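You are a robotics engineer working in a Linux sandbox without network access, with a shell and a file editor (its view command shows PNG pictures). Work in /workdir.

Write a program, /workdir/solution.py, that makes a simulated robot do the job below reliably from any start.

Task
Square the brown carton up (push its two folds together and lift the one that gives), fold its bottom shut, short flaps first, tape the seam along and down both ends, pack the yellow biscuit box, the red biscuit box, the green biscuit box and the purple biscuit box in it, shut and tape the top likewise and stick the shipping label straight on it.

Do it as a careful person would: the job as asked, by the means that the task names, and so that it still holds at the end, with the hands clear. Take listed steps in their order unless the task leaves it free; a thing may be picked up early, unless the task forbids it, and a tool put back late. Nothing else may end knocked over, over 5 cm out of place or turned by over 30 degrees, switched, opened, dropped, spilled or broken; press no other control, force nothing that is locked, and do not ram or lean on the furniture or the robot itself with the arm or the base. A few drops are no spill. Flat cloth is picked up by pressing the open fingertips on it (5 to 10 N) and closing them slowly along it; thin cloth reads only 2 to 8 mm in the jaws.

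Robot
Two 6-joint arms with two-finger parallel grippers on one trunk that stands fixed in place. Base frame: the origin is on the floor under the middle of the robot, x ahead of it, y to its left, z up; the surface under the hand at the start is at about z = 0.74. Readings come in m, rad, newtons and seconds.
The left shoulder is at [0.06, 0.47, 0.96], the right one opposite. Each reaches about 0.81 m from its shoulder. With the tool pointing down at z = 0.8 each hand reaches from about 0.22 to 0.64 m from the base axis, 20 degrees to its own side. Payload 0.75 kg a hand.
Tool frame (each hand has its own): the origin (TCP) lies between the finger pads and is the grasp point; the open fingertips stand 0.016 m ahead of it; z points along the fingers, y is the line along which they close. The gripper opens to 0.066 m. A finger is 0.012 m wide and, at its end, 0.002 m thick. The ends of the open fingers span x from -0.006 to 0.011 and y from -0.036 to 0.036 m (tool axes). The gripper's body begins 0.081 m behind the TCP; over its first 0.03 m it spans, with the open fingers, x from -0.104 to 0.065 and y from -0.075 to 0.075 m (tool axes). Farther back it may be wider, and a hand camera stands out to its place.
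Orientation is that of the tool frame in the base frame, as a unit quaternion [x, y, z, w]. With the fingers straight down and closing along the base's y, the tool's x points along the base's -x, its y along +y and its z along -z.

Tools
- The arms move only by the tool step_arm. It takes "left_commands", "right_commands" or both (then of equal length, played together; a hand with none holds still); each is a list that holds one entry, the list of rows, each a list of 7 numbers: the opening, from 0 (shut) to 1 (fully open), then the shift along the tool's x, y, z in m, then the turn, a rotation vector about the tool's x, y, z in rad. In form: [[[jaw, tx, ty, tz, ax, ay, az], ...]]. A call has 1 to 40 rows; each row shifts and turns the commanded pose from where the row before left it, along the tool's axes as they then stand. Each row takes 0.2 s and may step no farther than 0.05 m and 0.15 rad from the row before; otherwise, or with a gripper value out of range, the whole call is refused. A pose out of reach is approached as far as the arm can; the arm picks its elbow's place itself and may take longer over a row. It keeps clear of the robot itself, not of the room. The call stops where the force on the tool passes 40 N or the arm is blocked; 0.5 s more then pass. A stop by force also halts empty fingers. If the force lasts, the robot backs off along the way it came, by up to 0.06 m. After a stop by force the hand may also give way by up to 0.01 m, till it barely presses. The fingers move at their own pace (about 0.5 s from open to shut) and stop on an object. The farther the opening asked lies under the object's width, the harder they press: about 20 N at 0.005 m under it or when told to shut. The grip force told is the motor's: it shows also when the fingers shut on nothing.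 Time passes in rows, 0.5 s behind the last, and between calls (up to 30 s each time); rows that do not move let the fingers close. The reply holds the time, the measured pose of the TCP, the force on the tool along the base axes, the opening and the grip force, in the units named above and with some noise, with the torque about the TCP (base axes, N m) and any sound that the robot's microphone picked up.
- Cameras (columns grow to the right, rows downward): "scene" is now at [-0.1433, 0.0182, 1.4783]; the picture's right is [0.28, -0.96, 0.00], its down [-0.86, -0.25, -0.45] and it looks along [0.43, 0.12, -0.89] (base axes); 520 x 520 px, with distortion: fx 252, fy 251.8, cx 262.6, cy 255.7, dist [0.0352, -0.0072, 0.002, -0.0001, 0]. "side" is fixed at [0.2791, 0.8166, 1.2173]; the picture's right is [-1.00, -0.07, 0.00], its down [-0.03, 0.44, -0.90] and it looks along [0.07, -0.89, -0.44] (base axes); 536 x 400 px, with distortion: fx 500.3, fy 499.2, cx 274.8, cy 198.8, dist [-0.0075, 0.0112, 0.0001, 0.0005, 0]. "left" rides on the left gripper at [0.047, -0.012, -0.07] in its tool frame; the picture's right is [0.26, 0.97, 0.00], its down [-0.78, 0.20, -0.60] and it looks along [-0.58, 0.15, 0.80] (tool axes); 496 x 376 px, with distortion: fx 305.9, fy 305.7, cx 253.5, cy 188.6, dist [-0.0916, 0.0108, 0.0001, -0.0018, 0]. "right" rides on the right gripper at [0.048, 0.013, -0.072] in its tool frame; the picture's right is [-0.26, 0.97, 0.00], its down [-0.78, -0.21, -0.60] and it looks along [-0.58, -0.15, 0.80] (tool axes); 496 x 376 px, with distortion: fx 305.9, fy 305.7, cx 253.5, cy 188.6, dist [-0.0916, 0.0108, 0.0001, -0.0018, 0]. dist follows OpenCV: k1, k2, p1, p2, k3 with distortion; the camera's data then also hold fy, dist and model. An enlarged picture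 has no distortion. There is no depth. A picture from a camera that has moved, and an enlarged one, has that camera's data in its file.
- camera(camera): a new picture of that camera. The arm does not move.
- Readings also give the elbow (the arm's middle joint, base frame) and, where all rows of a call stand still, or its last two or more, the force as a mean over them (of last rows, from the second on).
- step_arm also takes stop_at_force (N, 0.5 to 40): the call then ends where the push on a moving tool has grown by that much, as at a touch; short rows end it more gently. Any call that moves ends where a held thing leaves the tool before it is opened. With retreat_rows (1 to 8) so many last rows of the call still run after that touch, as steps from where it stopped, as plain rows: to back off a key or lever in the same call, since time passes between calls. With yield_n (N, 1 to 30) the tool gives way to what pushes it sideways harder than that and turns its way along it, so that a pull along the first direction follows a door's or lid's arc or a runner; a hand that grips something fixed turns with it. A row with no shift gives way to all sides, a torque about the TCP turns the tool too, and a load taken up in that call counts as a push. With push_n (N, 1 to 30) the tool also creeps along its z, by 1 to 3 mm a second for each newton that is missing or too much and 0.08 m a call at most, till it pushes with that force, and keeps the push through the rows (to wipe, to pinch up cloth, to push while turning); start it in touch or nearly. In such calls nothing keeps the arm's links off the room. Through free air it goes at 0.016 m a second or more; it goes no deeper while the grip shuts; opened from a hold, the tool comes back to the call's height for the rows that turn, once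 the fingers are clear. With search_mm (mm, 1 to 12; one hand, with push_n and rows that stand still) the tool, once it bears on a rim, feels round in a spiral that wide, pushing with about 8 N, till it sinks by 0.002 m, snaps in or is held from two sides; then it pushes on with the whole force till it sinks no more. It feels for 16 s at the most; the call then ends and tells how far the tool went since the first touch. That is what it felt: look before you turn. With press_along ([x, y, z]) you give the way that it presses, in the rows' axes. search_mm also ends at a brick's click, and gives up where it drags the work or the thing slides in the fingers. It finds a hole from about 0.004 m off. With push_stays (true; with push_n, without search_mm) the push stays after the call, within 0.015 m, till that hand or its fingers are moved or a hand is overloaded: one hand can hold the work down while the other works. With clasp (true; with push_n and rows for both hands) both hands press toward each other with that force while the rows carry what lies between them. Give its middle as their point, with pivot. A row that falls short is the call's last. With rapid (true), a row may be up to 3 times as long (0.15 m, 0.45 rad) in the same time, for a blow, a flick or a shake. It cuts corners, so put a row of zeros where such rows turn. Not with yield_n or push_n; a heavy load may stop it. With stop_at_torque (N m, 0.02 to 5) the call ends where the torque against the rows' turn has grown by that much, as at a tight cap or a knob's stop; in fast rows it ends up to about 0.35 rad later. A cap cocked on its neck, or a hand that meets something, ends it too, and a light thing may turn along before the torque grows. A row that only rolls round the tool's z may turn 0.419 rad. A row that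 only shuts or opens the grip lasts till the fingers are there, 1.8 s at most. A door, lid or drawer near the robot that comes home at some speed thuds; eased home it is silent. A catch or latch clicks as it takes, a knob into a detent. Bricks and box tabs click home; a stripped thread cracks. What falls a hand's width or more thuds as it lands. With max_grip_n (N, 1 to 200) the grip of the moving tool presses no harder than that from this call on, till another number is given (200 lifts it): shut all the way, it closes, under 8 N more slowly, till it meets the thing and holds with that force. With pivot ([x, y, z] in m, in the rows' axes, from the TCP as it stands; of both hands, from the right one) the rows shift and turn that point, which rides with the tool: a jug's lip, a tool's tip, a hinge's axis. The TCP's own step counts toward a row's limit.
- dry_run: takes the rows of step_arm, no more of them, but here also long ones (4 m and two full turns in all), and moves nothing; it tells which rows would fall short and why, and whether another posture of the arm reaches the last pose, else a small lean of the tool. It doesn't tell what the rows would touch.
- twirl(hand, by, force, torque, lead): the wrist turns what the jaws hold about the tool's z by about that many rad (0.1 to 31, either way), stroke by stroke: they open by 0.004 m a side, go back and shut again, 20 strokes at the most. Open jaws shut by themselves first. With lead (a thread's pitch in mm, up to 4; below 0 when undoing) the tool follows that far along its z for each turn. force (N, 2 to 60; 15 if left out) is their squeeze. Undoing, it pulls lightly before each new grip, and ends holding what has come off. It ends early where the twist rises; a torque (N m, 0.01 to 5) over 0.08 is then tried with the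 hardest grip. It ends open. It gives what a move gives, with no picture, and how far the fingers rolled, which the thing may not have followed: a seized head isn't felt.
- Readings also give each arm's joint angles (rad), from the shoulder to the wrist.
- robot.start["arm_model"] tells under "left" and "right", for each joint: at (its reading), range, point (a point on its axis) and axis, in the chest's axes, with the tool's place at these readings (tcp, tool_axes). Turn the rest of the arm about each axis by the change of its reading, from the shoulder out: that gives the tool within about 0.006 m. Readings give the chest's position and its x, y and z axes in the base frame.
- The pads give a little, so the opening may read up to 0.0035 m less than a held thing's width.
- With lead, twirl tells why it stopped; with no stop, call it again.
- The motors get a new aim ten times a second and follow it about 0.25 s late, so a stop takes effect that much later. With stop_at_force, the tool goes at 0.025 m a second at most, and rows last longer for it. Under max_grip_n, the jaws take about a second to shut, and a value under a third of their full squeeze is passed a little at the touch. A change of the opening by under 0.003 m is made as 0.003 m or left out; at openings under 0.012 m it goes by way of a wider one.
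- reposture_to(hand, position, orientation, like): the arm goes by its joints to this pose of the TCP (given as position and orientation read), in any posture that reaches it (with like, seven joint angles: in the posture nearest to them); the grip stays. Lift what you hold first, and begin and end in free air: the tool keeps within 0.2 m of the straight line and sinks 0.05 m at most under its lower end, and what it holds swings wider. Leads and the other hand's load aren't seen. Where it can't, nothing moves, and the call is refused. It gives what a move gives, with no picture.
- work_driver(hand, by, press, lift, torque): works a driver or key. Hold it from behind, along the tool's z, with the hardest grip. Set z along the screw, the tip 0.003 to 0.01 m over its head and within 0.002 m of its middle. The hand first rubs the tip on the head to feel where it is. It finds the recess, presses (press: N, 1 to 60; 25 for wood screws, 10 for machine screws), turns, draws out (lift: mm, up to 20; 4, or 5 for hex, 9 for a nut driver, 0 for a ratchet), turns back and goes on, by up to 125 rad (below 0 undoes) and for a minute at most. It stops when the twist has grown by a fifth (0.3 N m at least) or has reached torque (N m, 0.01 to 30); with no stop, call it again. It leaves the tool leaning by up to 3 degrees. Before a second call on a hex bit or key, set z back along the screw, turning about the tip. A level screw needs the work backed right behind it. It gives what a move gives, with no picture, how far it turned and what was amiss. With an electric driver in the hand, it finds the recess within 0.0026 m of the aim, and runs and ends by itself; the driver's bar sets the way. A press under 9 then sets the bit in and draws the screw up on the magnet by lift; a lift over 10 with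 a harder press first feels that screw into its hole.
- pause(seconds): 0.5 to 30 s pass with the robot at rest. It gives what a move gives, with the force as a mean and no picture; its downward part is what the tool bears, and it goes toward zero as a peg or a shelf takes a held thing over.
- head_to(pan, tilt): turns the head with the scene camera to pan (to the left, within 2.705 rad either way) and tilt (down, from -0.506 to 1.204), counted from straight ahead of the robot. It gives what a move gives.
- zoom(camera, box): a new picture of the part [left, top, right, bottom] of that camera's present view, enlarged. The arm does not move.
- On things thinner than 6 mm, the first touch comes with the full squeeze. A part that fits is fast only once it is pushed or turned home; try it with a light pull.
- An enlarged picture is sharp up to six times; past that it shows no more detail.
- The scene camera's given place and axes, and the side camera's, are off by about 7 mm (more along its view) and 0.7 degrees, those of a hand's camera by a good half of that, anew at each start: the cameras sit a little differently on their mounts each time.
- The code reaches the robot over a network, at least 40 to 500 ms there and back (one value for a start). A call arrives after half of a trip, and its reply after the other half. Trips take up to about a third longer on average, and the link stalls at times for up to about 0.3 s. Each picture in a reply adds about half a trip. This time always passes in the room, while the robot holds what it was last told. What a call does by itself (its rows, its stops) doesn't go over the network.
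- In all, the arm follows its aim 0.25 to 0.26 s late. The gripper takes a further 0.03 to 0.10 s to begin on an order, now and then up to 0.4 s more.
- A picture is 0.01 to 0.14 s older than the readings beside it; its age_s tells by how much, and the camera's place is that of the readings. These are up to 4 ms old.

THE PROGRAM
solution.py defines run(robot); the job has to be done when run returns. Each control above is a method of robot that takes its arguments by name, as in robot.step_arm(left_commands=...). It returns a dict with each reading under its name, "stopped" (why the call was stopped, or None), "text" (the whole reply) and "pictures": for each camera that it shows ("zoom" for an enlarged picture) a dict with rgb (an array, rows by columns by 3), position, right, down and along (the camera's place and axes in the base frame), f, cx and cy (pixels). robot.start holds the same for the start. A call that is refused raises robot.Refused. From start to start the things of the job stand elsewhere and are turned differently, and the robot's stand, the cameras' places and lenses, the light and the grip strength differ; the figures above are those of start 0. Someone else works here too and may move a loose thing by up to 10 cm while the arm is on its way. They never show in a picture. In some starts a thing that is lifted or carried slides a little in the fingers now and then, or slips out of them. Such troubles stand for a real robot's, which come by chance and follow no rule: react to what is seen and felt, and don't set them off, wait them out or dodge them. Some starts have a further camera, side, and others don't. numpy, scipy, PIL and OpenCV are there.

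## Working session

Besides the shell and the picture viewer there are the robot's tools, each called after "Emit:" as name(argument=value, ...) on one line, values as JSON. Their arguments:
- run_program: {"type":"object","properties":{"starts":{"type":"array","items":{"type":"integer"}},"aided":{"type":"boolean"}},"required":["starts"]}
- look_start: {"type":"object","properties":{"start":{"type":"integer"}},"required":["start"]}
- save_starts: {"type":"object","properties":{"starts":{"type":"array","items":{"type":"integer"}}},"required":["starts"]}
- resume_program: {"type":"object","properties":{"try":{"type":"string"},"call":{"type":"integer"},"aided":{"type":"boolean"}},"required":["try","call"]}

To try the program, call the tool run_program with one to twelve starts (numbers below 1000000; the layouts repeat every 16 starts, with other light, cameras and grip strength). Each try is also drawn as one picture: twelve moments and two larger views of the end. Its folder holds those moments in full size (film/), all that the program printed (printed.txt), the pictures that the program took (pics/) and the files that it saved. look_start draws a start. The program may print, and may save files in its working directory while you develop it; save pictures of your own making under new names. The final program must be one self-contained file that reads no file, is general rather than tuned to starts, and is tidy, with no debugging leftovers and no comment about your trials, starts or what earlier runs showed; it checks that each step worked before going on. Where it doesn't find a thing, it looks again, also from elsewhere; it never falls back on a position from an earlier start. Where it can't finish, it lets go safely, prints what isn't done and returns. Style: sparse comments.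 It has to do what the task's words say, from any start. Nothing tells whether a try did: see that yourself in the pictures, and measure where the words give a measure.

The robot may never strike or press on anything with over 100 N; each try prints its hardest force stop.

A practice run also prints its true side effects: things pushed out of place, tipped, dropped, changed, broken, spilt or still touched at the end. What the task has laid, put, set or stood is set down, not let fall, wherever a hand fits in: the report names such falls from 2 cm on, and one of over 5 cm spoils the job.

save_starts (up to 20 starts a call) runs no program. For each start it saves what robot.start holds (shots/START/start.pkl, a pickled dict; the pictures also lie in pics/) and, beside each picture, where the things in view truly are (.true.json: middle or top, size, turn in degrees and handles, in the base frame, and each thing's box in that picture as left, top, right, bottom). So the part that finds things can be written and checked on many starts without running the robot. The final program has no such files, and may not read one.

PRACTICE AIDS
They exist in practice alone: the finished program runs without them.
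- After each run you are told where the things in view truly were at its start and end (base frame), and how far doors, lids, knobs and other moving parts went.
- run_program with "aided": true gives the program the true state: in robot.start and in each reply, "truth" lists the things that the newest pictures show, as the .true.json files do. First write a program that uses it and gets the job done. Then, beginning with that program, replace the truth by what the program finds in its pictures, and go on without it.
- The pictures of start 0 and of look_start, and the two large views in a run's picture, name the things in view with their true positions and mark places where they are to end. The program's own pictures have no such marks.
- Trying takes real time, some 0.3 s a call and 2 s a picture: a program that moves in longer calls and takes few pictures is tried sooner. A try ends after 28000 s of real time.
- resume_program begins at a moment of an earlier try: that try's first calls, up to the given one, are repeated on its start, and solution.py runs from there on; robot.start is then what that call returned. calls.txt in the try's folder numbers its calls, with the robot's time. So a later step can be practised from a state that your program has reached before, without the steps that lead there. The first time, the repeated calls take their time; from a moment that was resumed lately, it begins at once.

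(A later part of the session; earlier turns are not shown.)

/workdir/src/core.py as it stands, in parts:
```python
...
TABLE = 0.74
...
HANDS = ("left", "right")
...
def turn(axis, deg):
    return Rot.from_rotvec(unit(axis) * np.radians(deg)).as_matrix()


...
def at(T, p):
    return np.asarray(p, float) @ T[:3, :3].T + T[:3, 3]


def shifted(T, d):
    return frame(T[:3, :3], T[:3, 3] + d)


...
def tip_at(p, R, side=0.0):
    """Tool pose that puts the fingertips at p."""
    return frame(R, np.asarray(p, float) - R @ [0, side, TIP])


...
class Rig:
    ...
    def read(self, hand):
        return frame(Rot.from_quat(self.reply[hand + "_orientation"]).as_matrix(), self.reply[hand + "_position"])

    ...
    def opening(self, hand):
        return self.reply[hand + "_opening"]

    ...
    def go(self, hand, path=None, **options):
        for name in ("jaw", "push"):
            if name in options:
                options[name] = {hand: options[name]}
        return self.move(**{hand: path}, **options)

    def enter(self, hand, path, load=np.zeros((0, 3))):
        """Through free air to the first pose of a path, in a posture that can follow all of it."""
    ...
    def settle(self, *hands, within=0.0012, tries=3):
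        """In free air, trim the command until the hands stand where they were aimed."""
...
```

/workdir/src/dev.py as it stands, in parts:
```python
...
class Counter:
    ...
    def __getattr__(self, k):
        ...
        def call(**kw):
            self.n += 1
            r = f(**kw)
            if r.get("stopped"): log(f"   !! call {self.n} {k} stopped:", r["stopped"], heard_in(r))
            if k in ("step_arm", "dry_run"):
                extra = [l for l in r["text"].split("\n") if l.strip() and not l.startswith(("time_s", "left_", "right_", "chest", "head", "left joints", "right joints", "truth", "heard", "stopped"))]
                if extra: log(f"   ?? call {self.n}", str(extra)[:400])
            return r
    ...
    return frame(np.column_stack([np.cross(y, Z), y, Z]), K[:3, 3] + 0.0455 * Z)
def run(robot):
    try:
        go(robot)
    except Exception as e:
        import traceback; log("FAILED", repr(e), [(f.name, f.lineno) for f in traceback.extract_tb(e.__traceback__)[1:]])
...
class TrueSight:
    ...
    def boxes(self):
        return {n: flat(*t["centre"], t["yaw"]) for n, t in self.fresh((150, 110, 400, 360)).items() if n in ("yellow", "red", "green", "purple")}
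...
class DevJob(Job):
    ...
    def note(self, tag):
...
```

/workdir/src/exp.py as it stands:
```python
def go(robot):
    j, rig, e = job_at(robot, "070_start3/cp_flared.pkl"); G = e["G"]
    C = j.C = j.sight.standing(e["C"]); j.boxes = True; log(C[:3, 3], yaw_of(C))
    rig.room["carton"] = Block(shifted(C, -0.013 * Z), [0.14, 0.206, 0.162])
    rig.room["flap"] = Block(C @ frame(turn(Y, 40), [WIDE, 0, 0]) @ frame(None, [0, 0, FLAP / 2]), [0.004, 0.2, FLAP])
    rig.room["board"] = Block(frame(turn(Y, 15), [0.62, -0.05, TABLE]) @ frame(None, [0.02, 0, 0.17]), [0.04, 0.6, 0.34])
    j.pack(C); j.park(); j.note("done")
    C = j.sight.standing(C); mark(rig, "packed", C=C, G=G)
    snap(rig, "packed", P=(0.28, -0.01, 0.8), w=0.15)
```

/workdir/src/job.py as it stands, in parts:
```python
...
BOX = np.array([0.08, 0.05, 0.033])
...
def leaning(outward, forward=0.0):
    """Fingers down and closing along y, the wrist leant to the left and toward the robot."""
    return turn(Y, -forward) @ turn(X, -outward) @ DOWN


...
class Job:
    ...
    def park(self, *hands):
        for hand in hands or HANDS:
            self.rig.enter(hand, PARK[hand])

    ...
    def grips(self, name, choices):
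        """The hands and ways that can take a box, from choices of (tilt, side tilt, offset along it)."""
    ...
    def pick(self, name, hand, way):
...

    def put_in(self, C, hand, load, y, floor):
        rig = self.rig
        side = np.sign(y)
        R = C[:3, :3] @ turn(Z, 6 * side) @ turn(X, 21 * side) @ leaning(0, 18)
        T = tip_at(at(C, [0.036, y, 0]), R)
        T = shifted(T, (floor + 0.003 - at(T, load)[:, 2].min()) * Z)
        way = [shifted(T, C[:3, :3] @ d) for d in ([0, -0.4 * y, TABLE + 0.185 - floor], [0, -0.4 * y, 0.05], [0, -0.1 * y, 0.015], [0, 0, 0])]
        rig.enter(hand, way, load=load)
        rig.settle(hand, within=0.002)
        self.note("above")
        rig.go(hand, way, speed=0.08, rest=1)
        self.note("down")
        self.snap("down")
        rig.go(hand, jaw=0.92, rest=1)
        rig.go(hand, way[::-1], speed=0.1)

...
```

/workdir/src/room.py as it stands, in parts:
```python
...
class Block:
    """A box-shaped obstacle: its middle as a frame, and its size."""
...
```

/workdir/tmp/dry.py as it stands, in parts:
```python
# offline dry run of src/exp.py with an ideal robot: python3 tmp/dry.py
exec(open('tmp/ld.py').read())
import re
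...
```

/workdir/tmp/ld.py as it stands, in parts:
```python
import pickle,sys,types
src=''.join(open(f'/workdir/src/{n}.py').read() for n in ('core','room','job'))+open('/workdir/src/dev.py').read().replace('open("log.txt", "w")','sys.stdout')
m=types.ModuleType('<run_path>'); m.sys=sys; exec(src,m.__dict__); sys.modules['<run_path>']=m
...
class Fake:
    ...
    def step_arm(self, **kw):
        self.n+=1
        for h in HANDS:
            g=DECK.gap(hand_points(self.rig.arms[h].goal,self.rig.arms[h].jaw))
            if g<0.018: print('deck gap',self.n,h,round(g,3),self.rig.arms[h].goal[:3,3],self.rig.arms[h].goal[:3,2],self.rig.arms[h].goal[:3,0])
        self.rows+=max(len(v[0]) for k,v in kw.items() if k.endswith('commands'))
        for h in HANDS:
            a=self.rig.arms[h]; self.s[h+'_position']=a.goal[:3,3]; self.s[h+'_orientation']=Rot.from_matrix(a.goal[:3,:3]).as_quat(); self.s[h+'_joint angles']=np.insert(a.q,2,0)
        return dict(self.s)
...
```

Emit:
resume_program(try="070_start3", call=270, aided=true)

```text
start 3: the program ran to its end; ended at 606 s after 99 calls; force stops 1, the hardest at 42 N; side effects: none; picture: runs/071_start3/film.png
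truly, at the start (base frame, m): brown carton middle [0.33, 0.002, 0.742], turned -90.0 degrees; yellow biscuit box middle [0.529, 0.051, 0.756], turned -179.0 degrees; brown carton inside top [0.29, 0.002, 0.811], turned -90.0 degrees; red biscuit box middle [0.515, -0.021, 0.756], turned -1.0 degrees; green biscuit box middle [0.515, -0.105, 0.756], turned 1.0 degrees; purple biscuit box middle [0.541, -0.204, 0.756], turned 139.0 degrees; shipping label middle [0.433, 0.2, 0.815], turned -90.0 degrees; brown carton back wall middle [0.33, -0.132, 0.75], turned to 178.0 degrees (shut 90.0, open 0.0); brown carton right wall middle [0.33, -0.165, 0.744], turned to 2.0 degrees (shut 90.0, open 0.0); brown carton back bottom flap middle [0.25, -0.132, 0.75], turned to 0.0 degrees (shut 90.0, open 0.0); brown carton back top flap middle [0.41, -0.132, 0.75], turned to 0.0 degrees (shut 90.0, open 0.0); brown carton right bottom flap middle [0.254, -0.165, 0.744], turned to -0.0 degrees (shut 90.0, open 0.0); brown carton right top flap middle [0.406, -0.165, 0.744], turned to -0.0 degrees (shut 90.0, open 0.0); brown carton left bottom flap middle [0.254, 0.035, 0.748], turned to 0.0 degrees (shut 90.0, open 0.0); brown carton front bottom flap middle [0.25, 0.002, 0.742], turned to 0.0 degrees (shut 90.0, open 0.0); red tape gun middle [0.383, -0.327, 0.769], turned 0.0 degrees
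truly, at the end (base frame, m): brown carton middle [0.348, -0.013, 0.787], turned -88.0 degrees; yellow biscuit box middle [0.29, 0.046, 0.764], turned -169.0 degrees; red biscuit box middle [0.522, 0.05, 0.756], turned 3.0 degrees; green biscuit box middle [0.298, -0.087, 0.764], turned -3.0 degrees; purple biscuit box middle [0.545, -0.031, 0.78], turned -145.0 degrees; shipping label middle [0.433, 0.2, 0.815], turned -90.0 degrees; chocolate tart middle [0.283, 0.337, 0.759], turned -90.0 degrees; baked pineapple tart middle [0.283, 0.395, 0.759], turned 4.0 degrees; cashew cookie middle [0.283, 0.453, 0.759], turned -90.0 degrees; cashew cookie middle [0.341, 0.337, 0.759], turned 4.0 degrees; chocolate tart middle [0.341, 0.395, 0.759], turned -43.0 degrees; baked pineapple tart middle [0.341, 0.453, 0.759], turned 51.0 degrees; tart board middle [0.37, 0.395, 0.744], turned -90.0 degrees; cashew cookie middle [0.399, 0.337, 0.759], turned 51.0 degrees; chocolate tart middle [0.399, 0.395, 0.759], turned 51.0 degrees; brown carton right top flap middle [0.283, -0.119, 0.864], turned to 0.2 degrees (shut 90.0, open 0.0)
truly, parts that move: brown carton back wall turns from 90 (shut) to 0 (open) degrees: 178 at the start, 92 to 178 on the way, 92 at the end; brown carton right wall turns from 90 (shut) to 0 (open) degrees: 2 at the start, 2 to 88 on the way, 88 at the end; brown carton back bottom flap turns from 90 (shut) to 0 (open) degrees: 0 at the start, 0 to 90.1 on the way, 90 at the end; brown carton back top flap turns from 90 (shut) to 0 (open) degrees: 0 at the start, 0 to 1.2 on the way, 1.2 at the end; brown carton right bottom flap turns from 90 (shut) to 0 (open) degrees: -0 at the start, -0 to 90 on the way, 89.8 at the end; brown carton right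 top flap turns from 90 (shut) to 0 (open) degrees: -0 at the start, -1.7 to 0.4 on the way, 0.2 at the end; brown carton left bottom flap turns from 90 (shut) to 0 (open) degrees: 0 at the start, 0 to 89.8 on the way, 89.8 at the end; brown carton front bottom flap turns from 90 (shut) to 0 (open) degrees: 0 at the start, 0 to 90.3 on the way, 90.1 at the end
solution.py:942: UserWarning: Optimal rotation is not uniquely or poorly defined for the given sets of vectors.
  R = Rot.align_vectors(B - B.mean(0), A - A.mean(0))[0].as_matrix()
solution.py:18: RuntimeWarning: invalid value encountered in divide
  return v / np.linalg.norm(v)
```

```bash
cd /workdir && ./L 3 450 's*.png'
```

```text
runs/071_start3
[ 0.278 -0.011 0.8331] 2.0
281 gripped yellow: lag [-1 -2 -3] [ 4 2 -1] o 48.8 26.5 box [ 0.278 -0.014 0.787] yaw 2 fb=90 lb=90 rb=90 ft=-40 lt=-1 
287 above: lag [ 0 -1 -2] [ 4 3 -1] o 48.8 26.5 box [ 0.278 -0.014 0.787] yaw 2 fb=90 lb=90 bt=1 ft=-40 lt=-1 y[ 15 32 120] 7/22 
289 down: lag [-2 1 -3] [ 4 3 -1] o 48.8 26.5 box [ 0.278 -0.013 0.787] yaw 2 bb=90 fb=90 lb=90 rb=90 bt=1 ft=-40 lt=-1 y[ 15 52 -58] 8/22 
293 packed yellow: lag [-1 0 -3] [ 4 3 -1] o 60.8 26.5 box [ 0.278 -0.013 0.787] yaw 2 fb=90 lb=90 bt=1 ft=-40 lt=-1 y[ 14 54 -69] 8/0 
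304 gripped green: lag [ 3 0 -4] [0 3 2] o 60.8 48.8 box [ 0.278 -0.013 0.787] yaw 2 z[ 0. -0. 1.] fb=90 rb=90 ft=-40 y[ 14 54 -69] 8/0 
310 above: lag [ 3 0 -4] [-1 0 2] o 60.8 48.8 box [ 0.278 -0.013 0.787] yaw 2 fb=90 rb=90 bt=1 ft=-40 lt=-1 y[ 14 54 -69] 8/0 g[ 18 -32 117] -6/21 
312 down: lag [ 3 0 -4] [-2 -1 -2] o 60.8 48.8 box [ 0.278 -0.013 0.787] yaw 2 z[ 0. -0. 1.] bb=90 fb=90 lb=90 rb=90 bt=1 ft=-40 y[ 14 54 -69] 8/0 g[ 20 -56 -56] -7/21 
316 packed green: lag [ 3 0 -4] [-3 1 2] o 60.8 60.5 box [ 0.278 -0.013 0.787] yaw 2 fb=90 rb=90 bt=1 ft=-40 lt=-1 y[ 14 54 -69] 8/0 g[ 20 -60 -69] -8/0 
326 gripped purple: lag [ 3 -1 -4] [-1 -1 -5] o 60.8 48.4 box [ 0.279 -0.013 0.787] yaw 2 z[ 0. -0. 1.] ft=-40 y[ 14 54 -69] 8/0 g[ 20 -60 -69] -8/0 
 !! call 329 step_arm stopped: stopped in row 7 (right hand): the held thing left the tool; the commanded pose is now the measured one 
332 above: lag [0 0 0] [ 0 0 -1] o 60.8 0.0 box [ 0.278 -0.013 0.787] yaw 2 fb=90 rb=90 bt=1 ft=-40 lt=-1 y[ 14 54 -69] 8/0 g[ 20 -60 -69] -8/0 
334 down: lag [0 0 0] [-6 0 -2] o 60.8 0.0 box [ 0.278 -0.013 0.787] yaw 2 z[ 0. -0. 1.] bb=90 fb=90 lb=90 rb=90 ft=-40 y[ 14 54 -69] 8/0 g[ 20 -60 -69] -8/0 
338 packed purple: lag [0 0 0] [-4 4 3] o 60.8 60.8 box [ 0.279 -0.018 0.787] yaw 2 fb=90 lb=90 bt=1 ft=-40 lt=-1 y[ 14 57 -69] 9/0 g[ 17 -77 -69] -5/0 
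 !! call 348 step_arm stopped: stopped in row 3 (right hand): the force on the tool passed its limit at 42 N (the readings are from after the stop); the commanded pose is now the measured one 
 ?? call 348 ['stops so far: 1, the hardest at 42 N']
 ?? call 349 ['stops so far: 1, the hardest at 42 N']
349 gripped red: lag [0 0 0] [ 8 -2 10] o 60.8 0.0 box [0.348 0.056 0.787] yaw nan th 90.0 fb=90 ft=-40 y[ 14 57 -69] 9/0 g[ 17 -77 -69] -5/0 
 ?? call 351 ['stops so far: 1, the hardest at 42 N']
 ?? call 352 ['stops so far: 1, the hardest at 42 N']
 ?? call 353 ['stops so far: 1, the hardest at 42 N']
 ?? call 354 ['stops so far: 1, the hardest at 42 N']
 ?? call 355 ['stops so far: 1, the hardest at 42 N']
355 above: lag [0 0 0] [ 0 3 12] o 60.8 0.0 box [ 0.279 -0.018 0.787] yaw 2 fb=90 lb=90 bt=1 ft=-40 lt=-1 y[ 14 57 -69] 9/0 g[ 17 -77 -69] -5/0 
 ?? call 357 ['stops so far: 1, the hardest at 42 N']
357 down: lag [0 0 0] [ 5 8 18] o 60.8 0.0 box [ 0.279 -0.018 0.787] yaw 2 z[ 0. -0. 1.] bb=90 fb=90 lb=90 rb=90 ft=-40 y[ 14 57 -69] 9/0 g[ 17 -77 -69] -5/0 
 ?? call 360 ['stops so far: 1, the hardest at 42 N']
 ?? call 361 ['stops so far: 1, the hardest at 42 N']
361 packed red: lag [0 0 0] [5 1 4] o 60.8 60.8 box [ 0.279 -0.018 0.787] yaw 2 fb=90 lb=90 bt=1 ft=-40 lt=-1 y[ 14 57 -69] 9/0 g[ 17 -77 -69] -5/0 
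 ?? call 363 ['stops so far: 1, the hardest at 42 N']
 ?? call 364 ["right hand out of reach, approached as far as the arm can: row 19 (row 19: the arm can't take that pose from this posture; short by 0.018 m and 0.087 rad)", 'stops so far: 1, the hardest at 42 N']
 ?? call 365 ['stops so far: 1, the hardest at 42 N']
365 done: lag [ 0 -2 -1] [3 1 5] o 60.8 60.8 y[ 14 57 -69] 9/0 g[ 17 -77 -69] -5/0 
## checkpoint packed: call 367
```

View /workdir/tmp/m.png

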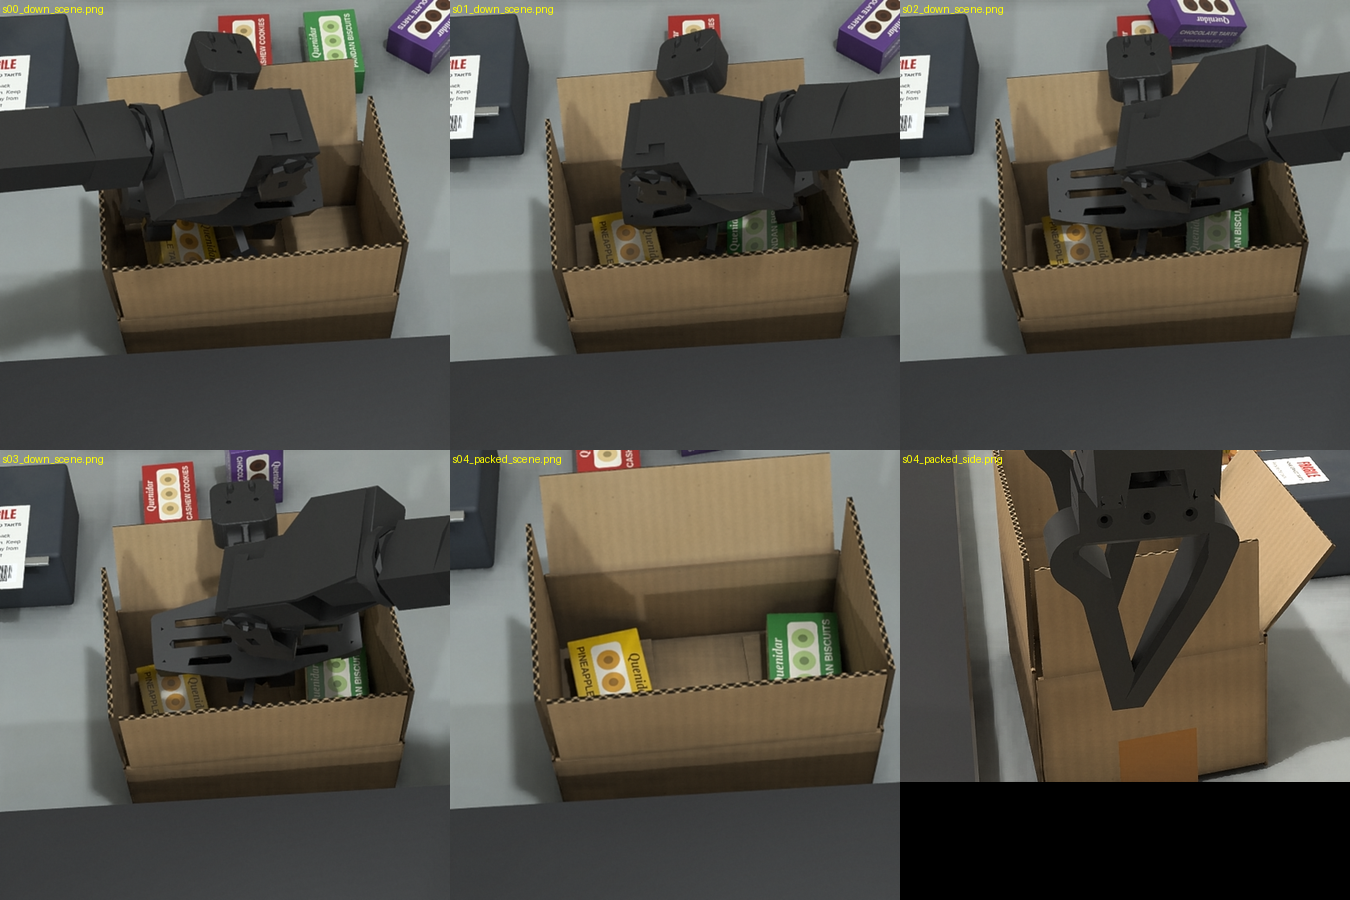

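```bash
cd /workdir && python3 - <<'E'
s=open('src/job.py').read()
i=s.index('    def put_in(')
s=s[:i]+'''    def put_in(self, C, hand, load, ys, floor):
        """Lower the held box at the first of ys, slide it through the others and let go."""
        rig = self.rig

        def held(y, up=0.0):
            T = tip_at(at(C, [0.035, y, 0]), C[:3, :3] @ turn(Z, 60 * y) @ turn(X, 400 * y) @ leaning(0, 18))
            return shifted(T, (floor + 0.003 + up - at(T, load)[:, 2].min()) * Z)

        def shaft(y):
            inner = np.clip(y, -0.03, 0.03)
            return [held(inner, TABLE + 0.18 - floor), held(inner, 0.06), held(y, 0.02), held(y)]

        way = shaft(ys[0]) + [held(y) for y in ys[1:]]
        rig.enter(hand, way, load=load)
        rig.settle(hand, within=0.002)
        if rig.opening(hand) < 0.02:
            return False
        rig.go(hand, way, speed=0.08, rest=1)
        self.note("down")
        rig.go(hand, jaw=0.92, rest=1)
        rig.go(hand, shaft(ys[-1])[::-1], speed=0.1)
        return True

    def pack(self, C):
        choices = sorted(((a, b, u) for a in (10, 15, 20, 25, 30) for b in (0, -12, 12) for u in (0.018, 0.008)),
                         key=lambda c: abs(c[0] - 18) + 1.5 * abs(c[1]) - 600 * c[2])
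        todo = ["yellow", "red", "green", "purple"]
        slots = [((0.053,), 0.0065), ((-0.016, 0.02, 0.007), 0.0065), ((-0.054,), 0.0065), ((0.003,), 0.038)]
        while slots:
            self.rig.room.update({n: Block(B, BOX) for n, B in self.sight.boxes().items() if n in todo})
            name, (hand, way) = next((n, g) for c in choices for n in todo for g in self.grips(n, [c]))
            self.park(*set(HANDS) - {hand})
            load = self.pick(name, hand, way)
            if self.put_in(C, hand, load, slots[0][0], TABLE + slots[0][1]):
                todo.remove(name)
                slots.pop(0)
            self.note(f"packed {name}")
'''
open('src/job.py','w').write(s)
s=open('src/dev.py').read()
s=s.replace('''"truth", "heard", "stopped"))''','''"truth", "heard", "stop"))''')
s=s.replace("def run(robot):\n","def run(robot):\n    import warnings; warnings.simplefilter('ignore')\n")
open('src/dev.py','w').write(s)
s=open('tmp/ld.py').read()
s=s.replace("            a=self.rig.arms[h];","            self.s[h+'_opening']=0.049; a=self.rig.arms[h];")
open('tmp/ld.py','w').write(s)
E
python3 tmp/dry.py | tail -4 && ./b.sh src/core.py src/room.py src/job.py src/dev.py src/exp.py
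```

```text
[ 0.276 -0.013  0.833] 0.590096784022572
dry ok
```

Emit:
resume_program(try="070_start3", call=270, aided=true)

```text
start 3: the program ran to its end; ended at 599 s after 89 calls; force stops 0; side effects: none; picture: runs/072_start3/film.png
truly, at the start (base frame, m): brown carton middle [0.33, 0.002, 0.742], turned -90.0 degrees; yellow biscuit box middle [0.529, 0.051, 0.756], turned -179.0 degrees; brown carton inside top [0.29, 0.002, 0.811], turned -90.0 degrees; red biscuit box middle [0.515, -0.021, 0.756], turned -1.0 degrees; green biscuit box middle [0.515, -0.105, 0.756], turned 1.0 degrees; purple biscuit box middle [0.541, -0.204, 0.756], turned 139.0 degrees; shipping label middle [0.433, 0.2, 0.815], turned -90.0 degrees; brown carton back wall middle [0.33, -0.132, 0.75], turned to 178.0 degrees (shut 90.0, open 0.0); brown carton right wall middle [0.33, -0.165, 0.744], turned to 2.0 degrees (shut 90.0, open 0.0); brown carton back bottom flap middle [0.25, -0.132, 0.75], turned to 0.0 degrees (shut 90.0, open 0.0); brown carton back top flap middle [0.41, -0.132, 0.75], turned to 0.0 degrees (shut 90.0, open 0.0); brown carton right bottom flap middle [0.254, -0.165, 0.744], turned to -0.0 degrees (shut 90.0, open 0.0); brown carton right top flap middle [0.406, -0.165, 0.744], turned to -0.0 degrees (shut 90.0, open 0.0); brown carton left bottom flap middle [0.254, 0.035, 0.748], turned to 0.0 degrees (shut 90.0, open 0.0); brown carton front bottom flap middle [0.25, 0.002, 0.742], turned to 0.0 degrees (shut 90.0, open 0.0); red tape gun middle [0.383, -0.327, 0.769], turned 0.0 degrees
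truly, at the end (base frame, m): brown carton middle [0.347, -0.007, 0.787], turned -88.0 degrees; yellow biscuit box middle [0.29, 0.052, 0.764], turned -174.0 degrees; red biscuit box middle [0.292, -0.015, 0.793], turned 0.0 degrees; green biscuit box middle [0.296, -0.01, 0.76], turned -1.0 degrees; purple biscuit box middle [0.298, -0.079, 0.764], turned -1.0 degrees; shipping label middle [0.433, 0.2, 0.815], turned -90.0 degrees; chocolate tart middle [0.283, 0.337, 0.759], turned -90.0 degrees; baked pineapple tart middle [0.283, 0.395, 0.759], turned 4.0 degrees; cashew cookie middle [0.283, 0.453, 0.759], turned -90.0 degrees; cashew cookie middle [0.341, 0.337, 0.759], turned 4.0 degrees; chocolate tart middle [0.341, 0.395, 0.759], turned -43.0 degrees; baked pineapple tart middle [0.341, 0.453, 0.759], turned 51.0 degrees; tart board middle [0.37, 0.395, 0.744], turned -90.0 degrees; cashew cookie middle [0.399, 0.337, 0.759], turned 51.0 degrees; chocolate tart middle [0.399, 0.395, 0.759], turned 51.0 degrees; brown carton left top flap middle [0.274, 0.091, 0.864], turned to -0.8 degrees (shut 90.0, open 0.0)
truly, parts that move: brown carton back wall turns from 90 (shut) to 0 (open) degrees: 178 at the start, 92 to 178 on the way, 92 at the end; brown carton right wall turns from 90 (shut) to 0 (open) degrees: 2 at the start, 2 to 88 on the way, 88 at the end; brown carton back bottom flap turns from 90 (shut) to 0 (open) degrees: 0 at the start, 0 to 0 on the way, 0 at the end; brown carton back top flap turns from 90 (shut) to 0 (open) degrees: 0 at the start, 0 to 1.2 on the way, 1.2 at the end; brown carton right bottom flap turns from 90 (shut) to 0 (open) degrees: -0 at the start, -0 to 89.8 on the way, 89.8 at the end; brown carton right top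 flap turns from 90 (shut) to 0 (open) degrees: -0 at the start, -1 to 0.2 on the way, -1 at the end; brown carton left bottom flap turns from 90 (shut) to 0 (open) degrees: 0 at the start, 0 to 89.8 on the way, 89.8 at the end; brown carton front bottom flap turns from 90 (shut) to 0 (open) degrees: 0 at the start, 0 to 90.2 on the way, 90.1 at the end
```

```bash
cd /workdir && ./L 2 450 's*.png' | sed 's/ [a-z][a-z]=-\?[0-9]*//g'
```

```text
runs/072_start3
 (carton not listed)
[ 0.2757 -0.013 0.8331] 0.590096784022572
281 gripped yellow: lag [-1 -3 2] [ 4 2 -1] o 48.8 26.5 box [ 0.278 -0.014 0.787] yaw 2 
288 down: lag [-1 -1 2] [ 4 3 -1] o 48.4 26.5 box [ 0.278 -0.014 0.787] yaw 2 y[ 15 53 -61] 3/20 
291 packed yellow: lag [ 1 1 -3] [ 4 3 -1] o 60.5 26.5 box [ 0.278 -0.014 0.787] yaw 2 y[ 15 58 -69] 3/0 
302 gripped green: lag [ 3 -1 3] [ 0 -1 2] o 60.5 48.8 box [ 0.279 -0.014 0.788] yaw 2 z[ 0. -0. 1.] y[ 15 58 -69] 3/0 
309 down: lag [ 3 -2 3] [-2 3 1] o 60.5 48.4 box [ 0.278 -0.013 0.787] yaw 2 y[ 14 64 -69] 5/0 g[ 19 -3 -66] -2/2 
312 packed green: lag [ 3 -2 3] [-1 1 1] o 60.5 60.5 box [ 0.278 -0.013 0.787] yaw 2 y[ 14 64 -69] 5/0 g[ 19 -3 -73] -2/0 
322 gripped purple: lag [ 3 -2 3] [-1 -1 -3] o 60.5 48.8 box [ 0.279 -0.013 0.787] yaw 2 y[ 14 64 -69] 5/0 g[ 19 -3 -73] -2/0 
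328 down: lag [ 3 -2 3] [-3 2 -6] o 60.5 48.4 box [ 0.278 -0.013 0.787] yaw 2 y[ 14 64 -69] 5/0 g[ 19 -3 -73] -2/0 p[ 23 -64 -60] -5/21 
331 packed purple: lag [ 3 -2 3] [-2 5 3] o 60.5 60.5 box [ 0.278 -0.012 0.787] yaw 2 y[ 15 65 -69] 5/0 g[ 20 3 -73] -2/0 p[ 22 -66 -69] -2/0 
342 gripped red: lag [ 3 -2 3] [-1 -2 -3] o 60.5 48.8 box [ 0.279 -0.012 0.788] yaw 2 z[ 0. -0. 1.] y[ 15 65 -69] 5/0 g[ 20 3 -73] -2/0 p[ 22 -66 -69] -2/0 
349 down: lag [ 3 -2 3] [ 0 -1 -2] o 60.5 48.4 box [ 0.278 -0.012 0.787] yaw 2 y[ 15 65 -69] 5/0 r[ 16 -2 -32] -1/3 g[ 20 3 -73] -2/0 p[ 22 -66 -69] -2/0 
352 packed red: lag [ 3 -2 3] [-1 1 -7] o 60.5 60.5 box [ 0.278 -0.012 0.787] yaw 2 y[ 15 65 -69] 5/0 r[ 16 -2 -40] -1/0 g[ 20 3 -73] -2/0 p[ 22 -66 -69] -2/0 
355 done: lag [ 3 -2 3] [ 1 0 -7] o 60.5 60.5 y[ 15 65 -69] 5/0 r[ 16 -2 -40] -1/0 g[ 20 3 -73] -2/0 p[ 22 -66 -69] -2/0 
 (carton not listed)
## checkpoint packed: call 357
```

View /workdir/tmp/m.png

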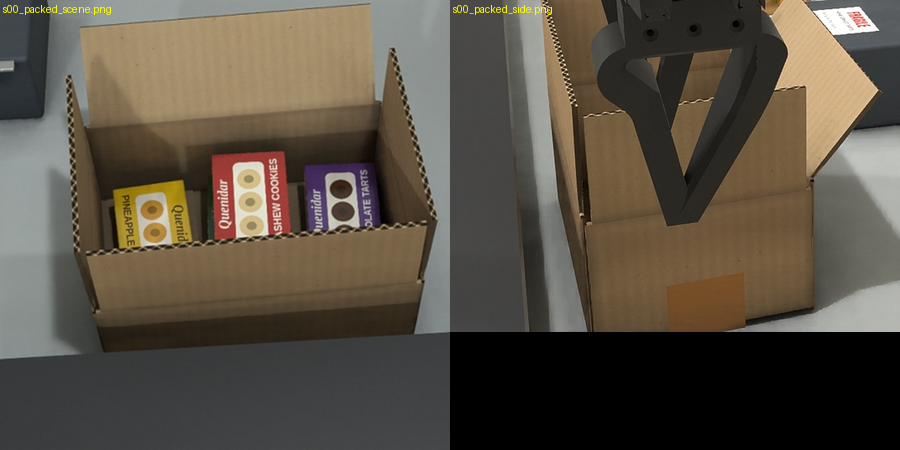

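```bash
cd /workdir && cat runs/059_start3/solution.py | sed -n '/^def go(robot)/,$p'; cat runs/057_start3/solution.py | sed -n '/^def go(robot)/,$p'; cut -c1-200 runs/057_start3/log.txt | sed 's/ z\[.*\] th [0-9.]*//' | tail -42; cut -c1-200 runs/059_start3/log.txt | sed 's/ z\[.*\] th [0-9.]*//'
```

```text
def go(robot):
    j, rig, e = job_at(robot, "057_start3/cp_along.pkl"); D = j.C = e["C"]; G = e["G"]
    H = j.grip_on_gun(); d = D[:3, 1]
    j.roll(D, H, (-0.09, 0.012, -10))
    j.roll(D, H, (-0.095, 0.028, -15), push=GUN_WEIGHT)
    j.roll(D, H, (-0.115, 0.04, -40), (-0.13, 0.035, -60), (-0.135, 0.03, -80), (-0.135, -0.012, -80), speed=0.12, spin=0.5)
    y = -0.115
    for n in range(4):
        rig.move(right=gun_at(D, y, -0.012, -80) @ H, push={"right": GUN_WEIGHT + 6 * d, "left": -22 * Z - 4 * d}, speed=0.04, rest=1)
        j.note(f"bear {y:.3f}")
        ahead = -rig.lag("right") @ d
        if ahead < 0.003: break
        y += ahead
    j.roll(D, H, (y, -0.028, -80))
    j.roll(D, H, (y, -0.045, -80))
    snap(rig, "wall", P=(0.35, -0.1, 0.9), w=0.2)
    rig.move(right=gun_at(D, y - 0.025, -0.04, -80) @ H, push={"right": GUN_WEIGHT, "left": -22 * Z}, speed=0.04)
    j.roll(D, H, (-0.22, -0.01, -55), speed=0.08)
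    mark(rig, "cut", C=D, G=G)
    j.return_gun(G)
    rig.go("left", push=np.zeros(3)); rig.go("left", shifted(rig.goal("left"), 0.06 * Z)); j.park()
    j.note("done"); mark(rig, "taped", C=j.sight.standing(D), G=G)
    snap(rig, "taped", P=(0.31, -0.03, 0.88), w=0.16)
def go(robot):
    j, rig, e = job_at(robot, "053_start3/cp_short.pkl"); C = e["C"]
    D = flat(0.31, -0.03, C[2, 3], 30)
    j.long_flaps(C, 0, 86, 45, D); D = j.sight.standing(D); j.note("long"); mark(rig, "long", C=D)
    j.park("right"); j.press_shut(D); D = j.C = j.sight.standing(D)
    G = flat(0.29, -0.344, 0.769, 0); j.take_gun(G); mark(rig, "gun", C=D, G=G)
    j.tack(D); mark(rig, "tacked", C=D, G=G)
    j.hold_aside(D); D = j.C = j.sight.standing(D); mark(rig, "aside", C=D, G=G)
    H = j.grip_on_gun()
    j.roll(D, H, (0, 0.06, -20), (0.145, 0.05, -24), speed=0.1)
    H = j.grip_on_gun()
    j.roll(D, H, (0.145, 0.0, -15), (0.14, -0.04, -8))
    mark(rig, "left", C=D, G=G)
    H = j.grip_on_gun()
    for y, l in ((0.1, -4), (0.08, 0), (0.06, 3)):
        j.roll(D, H, (y, -0.04, l))
    snap(rig, "wall", P=(0.31, -0.03, 0.9), w=0.2)
    j.roll(D, H, (0.06, -0.02, 3))
    j.roll(D, H, (0.06, 0.0, 3))
    j.roll(D, H, (0.075, 0.02, 0))
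    j.roll(D, H, (0.08, 0.012, -4), push=-6 * Z)
    j.roll(D, H, (0.04, 0.012, -5))
    snap(rig, "top", P=(0.31, -0.03, 0.9), w=0.2)
    j.roll(D, H, (-0.085, 0.012, -8))
    mark(rig, "along", C=D, G=G)
    snap(rig, "along", P=(0.31, -0.03, 0.9), w=0.2)
78 pinched: lag [ 1 -1  2] [2 1 2] o 2.3 2.7 box [ 0.299 -0.026  0.854] yaw 5 bb=-1 fb=0 lb=85 rb=85 lt=-0 rt=-0  
80 slid: lag [ 2  0 -2] [3 1 2] o 2.3 2.3 box [ 0.308 -0.028  0.857] yaw 30 bb=-1 fb=-1 lb=85 rb=85 lt=-0 rt=-0  
82 bent: lag [ 0  0 -5] [ 0 -2 -3] o 3.5 3.9 box [ 0.317 -0.023  0.854] yaw 31 bb=77 fb=76 lb=89 rb=89 lt=-0 rt=-0  
88 long: lag [ 0 -5 -3] [-1  0  2] o 26.5 26.5 box [ 0.319 -0.025  0.854] yaw 31 bb=42 fb=43 lb=88 rb=88 lt=-0 rt=-0  
## checkpoint long: call 89
96 pressed: lag [-2 -1 -2] [-1  0 -3] o 42.9 26.5 box [ 0.319 -0.025  0.854] yaw 31 bb=90 fb=90 lb=90 rb=90 bt=2 lt=-0  
105 gripped: lag [-2 -1 -2] [0 0 0] o 42.9 22.2 box [ 0.319 -0.025  0.854] yaw 31 bb=90 fb=90 lb=90 rb=90 bt=2 lt=-0  
108 hanging: lag [-2 -1 -2] [1 5 1] o 42.9 21.8 box [ 0.319 -0.025  0.854] yaw 31 bb=90 fb=90 lb=90 rb=90 bt=2 lt=-0 psi -22 pry 1 roller [ -88 -360  -66] lean 11  
110 swung: lag [-2 -1 -2] [-2  7  7] o 42.9 21.8 box [ 0.319 -0.025  0.854] yaw 31 bb=90 fb=90 lb=90 rb=90 bt=1 lt=-0 psi 43 pry 1 roller [-155 -319  -18] lean -1  
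## checkpoint gun: call 111
113 (-0.06, 0.045, -12): lag [-2 -1 -2] [-5  6  6] o 42.9 21.8 box [ 0.319 -0.025  0.854] yaw 31 bb=90 fb=90 lb=90 rb=90 bt=1 lt=-0 psi 44 pry -1 roller [ -6 -75  36] lean -10  
116 (-0.025, 0.014, -8): lag [-2 -1 -2] [-7  4 -2] o 42.9 21.8 box [ 0.319 -0.025  0.854] yaw 31 bb=90 fb=90 lb=90 rb=90 bt=1 lt=-0 psi 45 pry 0 roller [  6 -35  15] lean -8  
118 (-0.025, 0.012, -8): lag [-2 -1 -2] [-6  3 -4] o 42.9 21.8 box [ 0.319 -0.025  0.854] yaw 31 bb=90 fb=90 lb=90 rb=90 bt=1 lt=-0 psi 45 pry 0 roller [  8 -34  14] lean -7  he
120 (-0.085, 0.012, -8): lag [-2 -1 -2] [ 1  2 -2] o 42.9 21.8 box [ 0.319 -0.026  0.854] yaw 31 bb=90 fb=90 lb=90 rb=90 bt=1 lt=-0 psi 44 pry 0 roller [  0 -84  14] lean -9  he
122 (-0.085, 0.03, -10): lag [-2 -1 -2] [0 3 5] o 42.9 21.8 box [ 0.319 -0.025  0.854] yaw 31 bb=90 fb=90 lb=90 rb=90 bt=1 lt=-0 psi 44 pry 0 roller [ -3 -89  25] lean -10  
124 (-0.15, 0.09, -20): lag [-1 -1 -2] [-1  6  6] o 42.9 21.8 box [ 0.319 -0.025  0.854] yaw 31 bb=90 fb=90 lb=90 rb=90 bt=1 lt=-0 psi 44 pry 0 roller [  -3 -153   89] lean -21 
## checkpoint tacked: call 125
134 pinned: lag [-4  0 -7] [-2  6  4] o 0.0 21.8 box [ 0.319 -0.026  0.854] yaw 31 bb=90 fb=90 lb=90 rb=90 ft=1 psi 44 pry 0 roller [  -2 -155   90] lean -21  
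## checkpoint aside: call 136
138 (0.145, 0.05, -24): lag [-5  0 -7] [-4  4  6] o 0.0 21.8 box [ 0.319 -0.026  0.854] yaw 31 bb=90 fb=90 lb=90 rb=90 ft=1 psi 44 pry -1 roller [  2 129  34] lean -21  
141 (0.14, -0.04, -8): lag [-5  0 -7] [-6  3  6] o 0.0 21.8 box [ 0.319 -0.026  0.854] yaw 31 bb=90 fb=90 lb=90 rb=90 ft=1 psi 45 pry -1 roller [  3 128 -48] lean -7  
## checkpoint left: call 142
144 (0.1, -0.04, -4): lag [-5  0 -8] [ 5 -3  4] o 0.0 21.8 box [ 0.319 -0.026  0.854] yaw 31 bb=90 fb=90 lb=90 rb=90 ft=1 psi 45 pry 1 roller [ -1 117 -45] lean -7  
146 (0.08, -0.04, 0): lag [-5  0 -8] [ 8 -3  3] o 0.0 23.0 box [ 0.319 -0.026  0.854] yaw 31 bb=90 fb=90 lb=90 rb=90 ft=1 psi 44 pry 5 roller [  2 115 -46] lean -6  
148 (0.06, -0.04, 3): lag [-5  0 -8] [11 -7  2] o 0.0 24.2 box [ 0.318 -0.026  0.854] yaw 31 bb=90 fb=90 lb=90 rb=90 ft=1 psi 44 pry 7 roller [ -4 116 -48] lean -7  
153 (0.06, -0.02, 3): lag [-5  0 -7] [14 -7  5] o 0.0 24.2 box [ 0.318 -0.026  0.854] yaw 31 bb=90 fb=90 lb=90 rb=90 ft=2 psi 45 pry 7 roller [ -9 117 -30] lean -7  heard: rip
155 (0.06, 0.0, 3): lag [-5  0 -7] [14 -6  4] o 0.0 24.2 box [ 0.318 -0.026  0.854] yaw 31 bb=90 fb=90 lb=90 rb=90 ft=2 psi 45 pry 7 roller [-10 115 -10] lean -6  heard: rip
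157 (0.075, 0.02, 0): lag [-5  0 -8] [-2  2  3] o 0.0 21.8 box [ 0.318 -0.026  0.854] yaw 31 bb=90 fb=90 lb=90 rb=90 ft=2 psi 45 pry -1 roller [ 1 76 14] lean 0  
159 (0.08, 0.012, -4): lag [-5  0 -7] [-2  5 -4] o 0.0 21.8 box [ 0.318 -0.026  0.854] yaw 31 bb=90 fb=90 lb=90 rb=90 ft=2 psi 45 pry -2 roller [ 2 75 14] lean -3  heard: rip
161 (0.04, 0.012, -5): lag [-5 -1 -7] [ 4  1 -3] o 0.0 21.8 box [ 0.317 -0.027  0.854] yaw 31 bb=90 fb=90 lb=90 rb=90 ft=2 psi 44 pry -2 roller [-1 43 14] lean -5  heard: rip
165 (-0.085, 0.012, -8): lag [-5 -1 -7] [3 2 1] o 0.0 21.8 box [ 0.317 -0.027  0.854] yaw 31 bb=90 fb=90 lb=90 rb=90 ft=2 psi 45 pry -1 roller [ -4 -79  14] lean -9  heard: rip,
## checkpoint along: call 166
168 (-0.09, 0.012, -10): lag [-5 -1 -7] [ 3  2 -1] o 0.0 21.8 box [ 0.317 -0.027  0.854] yaw 31 bb=90 fb=90 lb=90 rb=90 ft=2 psi 43 pry 0 roller [ -1 -88  14] lean -11  heard: r
170 (-0.095, 0.028, -15): lag [-5 -1 -7] [2 4 4] o 0.0 21.8 box [ 0.317 -0.027  0.854] yaw 31 bb=90 fb=90 lb=90 rb=90 ft=2 psi 43 pry 0 roller [ -4 -98  27] lean -15  
172 (-0.135, -0.012, -80): lag [-6 -1 -7] [2 1 5] o 0.0 21.8 box [ 0.317 -0.027  0.854] yaw 31 bb=90 fb=90 lb=90 rb=90 ft=2 psi 41 pry 0 roller [   8 -146   -9] lean -81  
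174 bear -0.115: lag [-6 -1 -7] [ 8 -9  5] o 0.0 21.8 box [ 0.317 -0.027  0.854] yaw 31 bb=90 fb=90 lb=90 rb=90 ft=2 psi 40 pry -1 roller [   4 -116  -11] lean -80  
176 bear -0.103: lag [-6 -1 -7] [ 5 -2  4] o 0.0 22.6 box [ 0.317 -0.027  0.854] yaw 31 bb=90 fb=90 lb=90 rb=90 ft=2 psi 39 pry -4 roller [  10 -116  -22] lean -77  
178 bear -0.099: lag [-6 -1 -7] [ 4 -1  5] o 0.0 23.0 box [ 0.317 -0.027  0.854] yaw 31 bb=90 fb=90 lb=90 rb=90 ft=2 psi 40 pry -5 roller [  10 -116  -29] lean -75  heard: rip
180 (np.float64(-0.0987139503038517), -0.028, -80): lag [-6 -1 -7] [ 4 -1  4] o 0.0 23.0 box [ 0.317 -0.027  0.854] yaw 31 bb=90 fb=90 lb=90 rb=90 ft=2 psi 40 pry -5 roller [  1
182 (np.float64(-0.0987139503038517), -0.045, -80): lag [-6 -1 -7] [ 4 -1  4] o 0.0 23.0 box [ 0.317 -0.027  0.854] yaw 31 bb=90 fb=90 lb=90 rb=90 ft=2 psi 40 pry -5 roller [  1
187 (-0.22, -0.01, -55): lag [-6 -1 -7] [ 2  4 11] o 0.0 23.0 box [ 0.317 -0.027  0.854] yaw 31 bb=90 fb=90 lb=90 rb=90 ft=2 psi 40 pry -5 roller [   5 -243  -23] lean -51  hear
## checkpoint cut: call 188
189 swung back: lag [-6 -1 -7] [-1  2  3] o 0.0 21.8 box [ 0.317 -0.027  0.854] yaw 31 bb=90 fb=90 lb=90 rb=90 ft=2 psi 48 pry -1 roller [  -9 -419  -65] lean 15  
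191 nose: lag [-6 -1 -7] [-2 -4 -6] o 0.0 21.8 box [ 0.317 -0.027  0.854] yaw 31 bb=90 fb=90 lb=90 rb=90 ft=2 psi 37 pry -2 roller [  29 -444 -136] lean 24  
193 half: lag [-6 -1 -7] [1 4 3] o 0.0 21.8 box [ 0.317 -0.027  0.854] yaw 31 bb=90 fb=90 lb=90 rb=90 ft=2 psi -30 pry -1 roller [  20 -438 -132] lean 38  
195 laid: lag [-6 -1 -7] [-1  2 -1] o 0.0 21.8 box [ 0.317 -0.027  0.854] yaw 31 bb=90 fb=90 lb=90 rb=90 ft=2  
202 done: lag [ 3 -3 -4] [2 2 3] o 0.0 52.6  
## checkpoint taped: call 204
```

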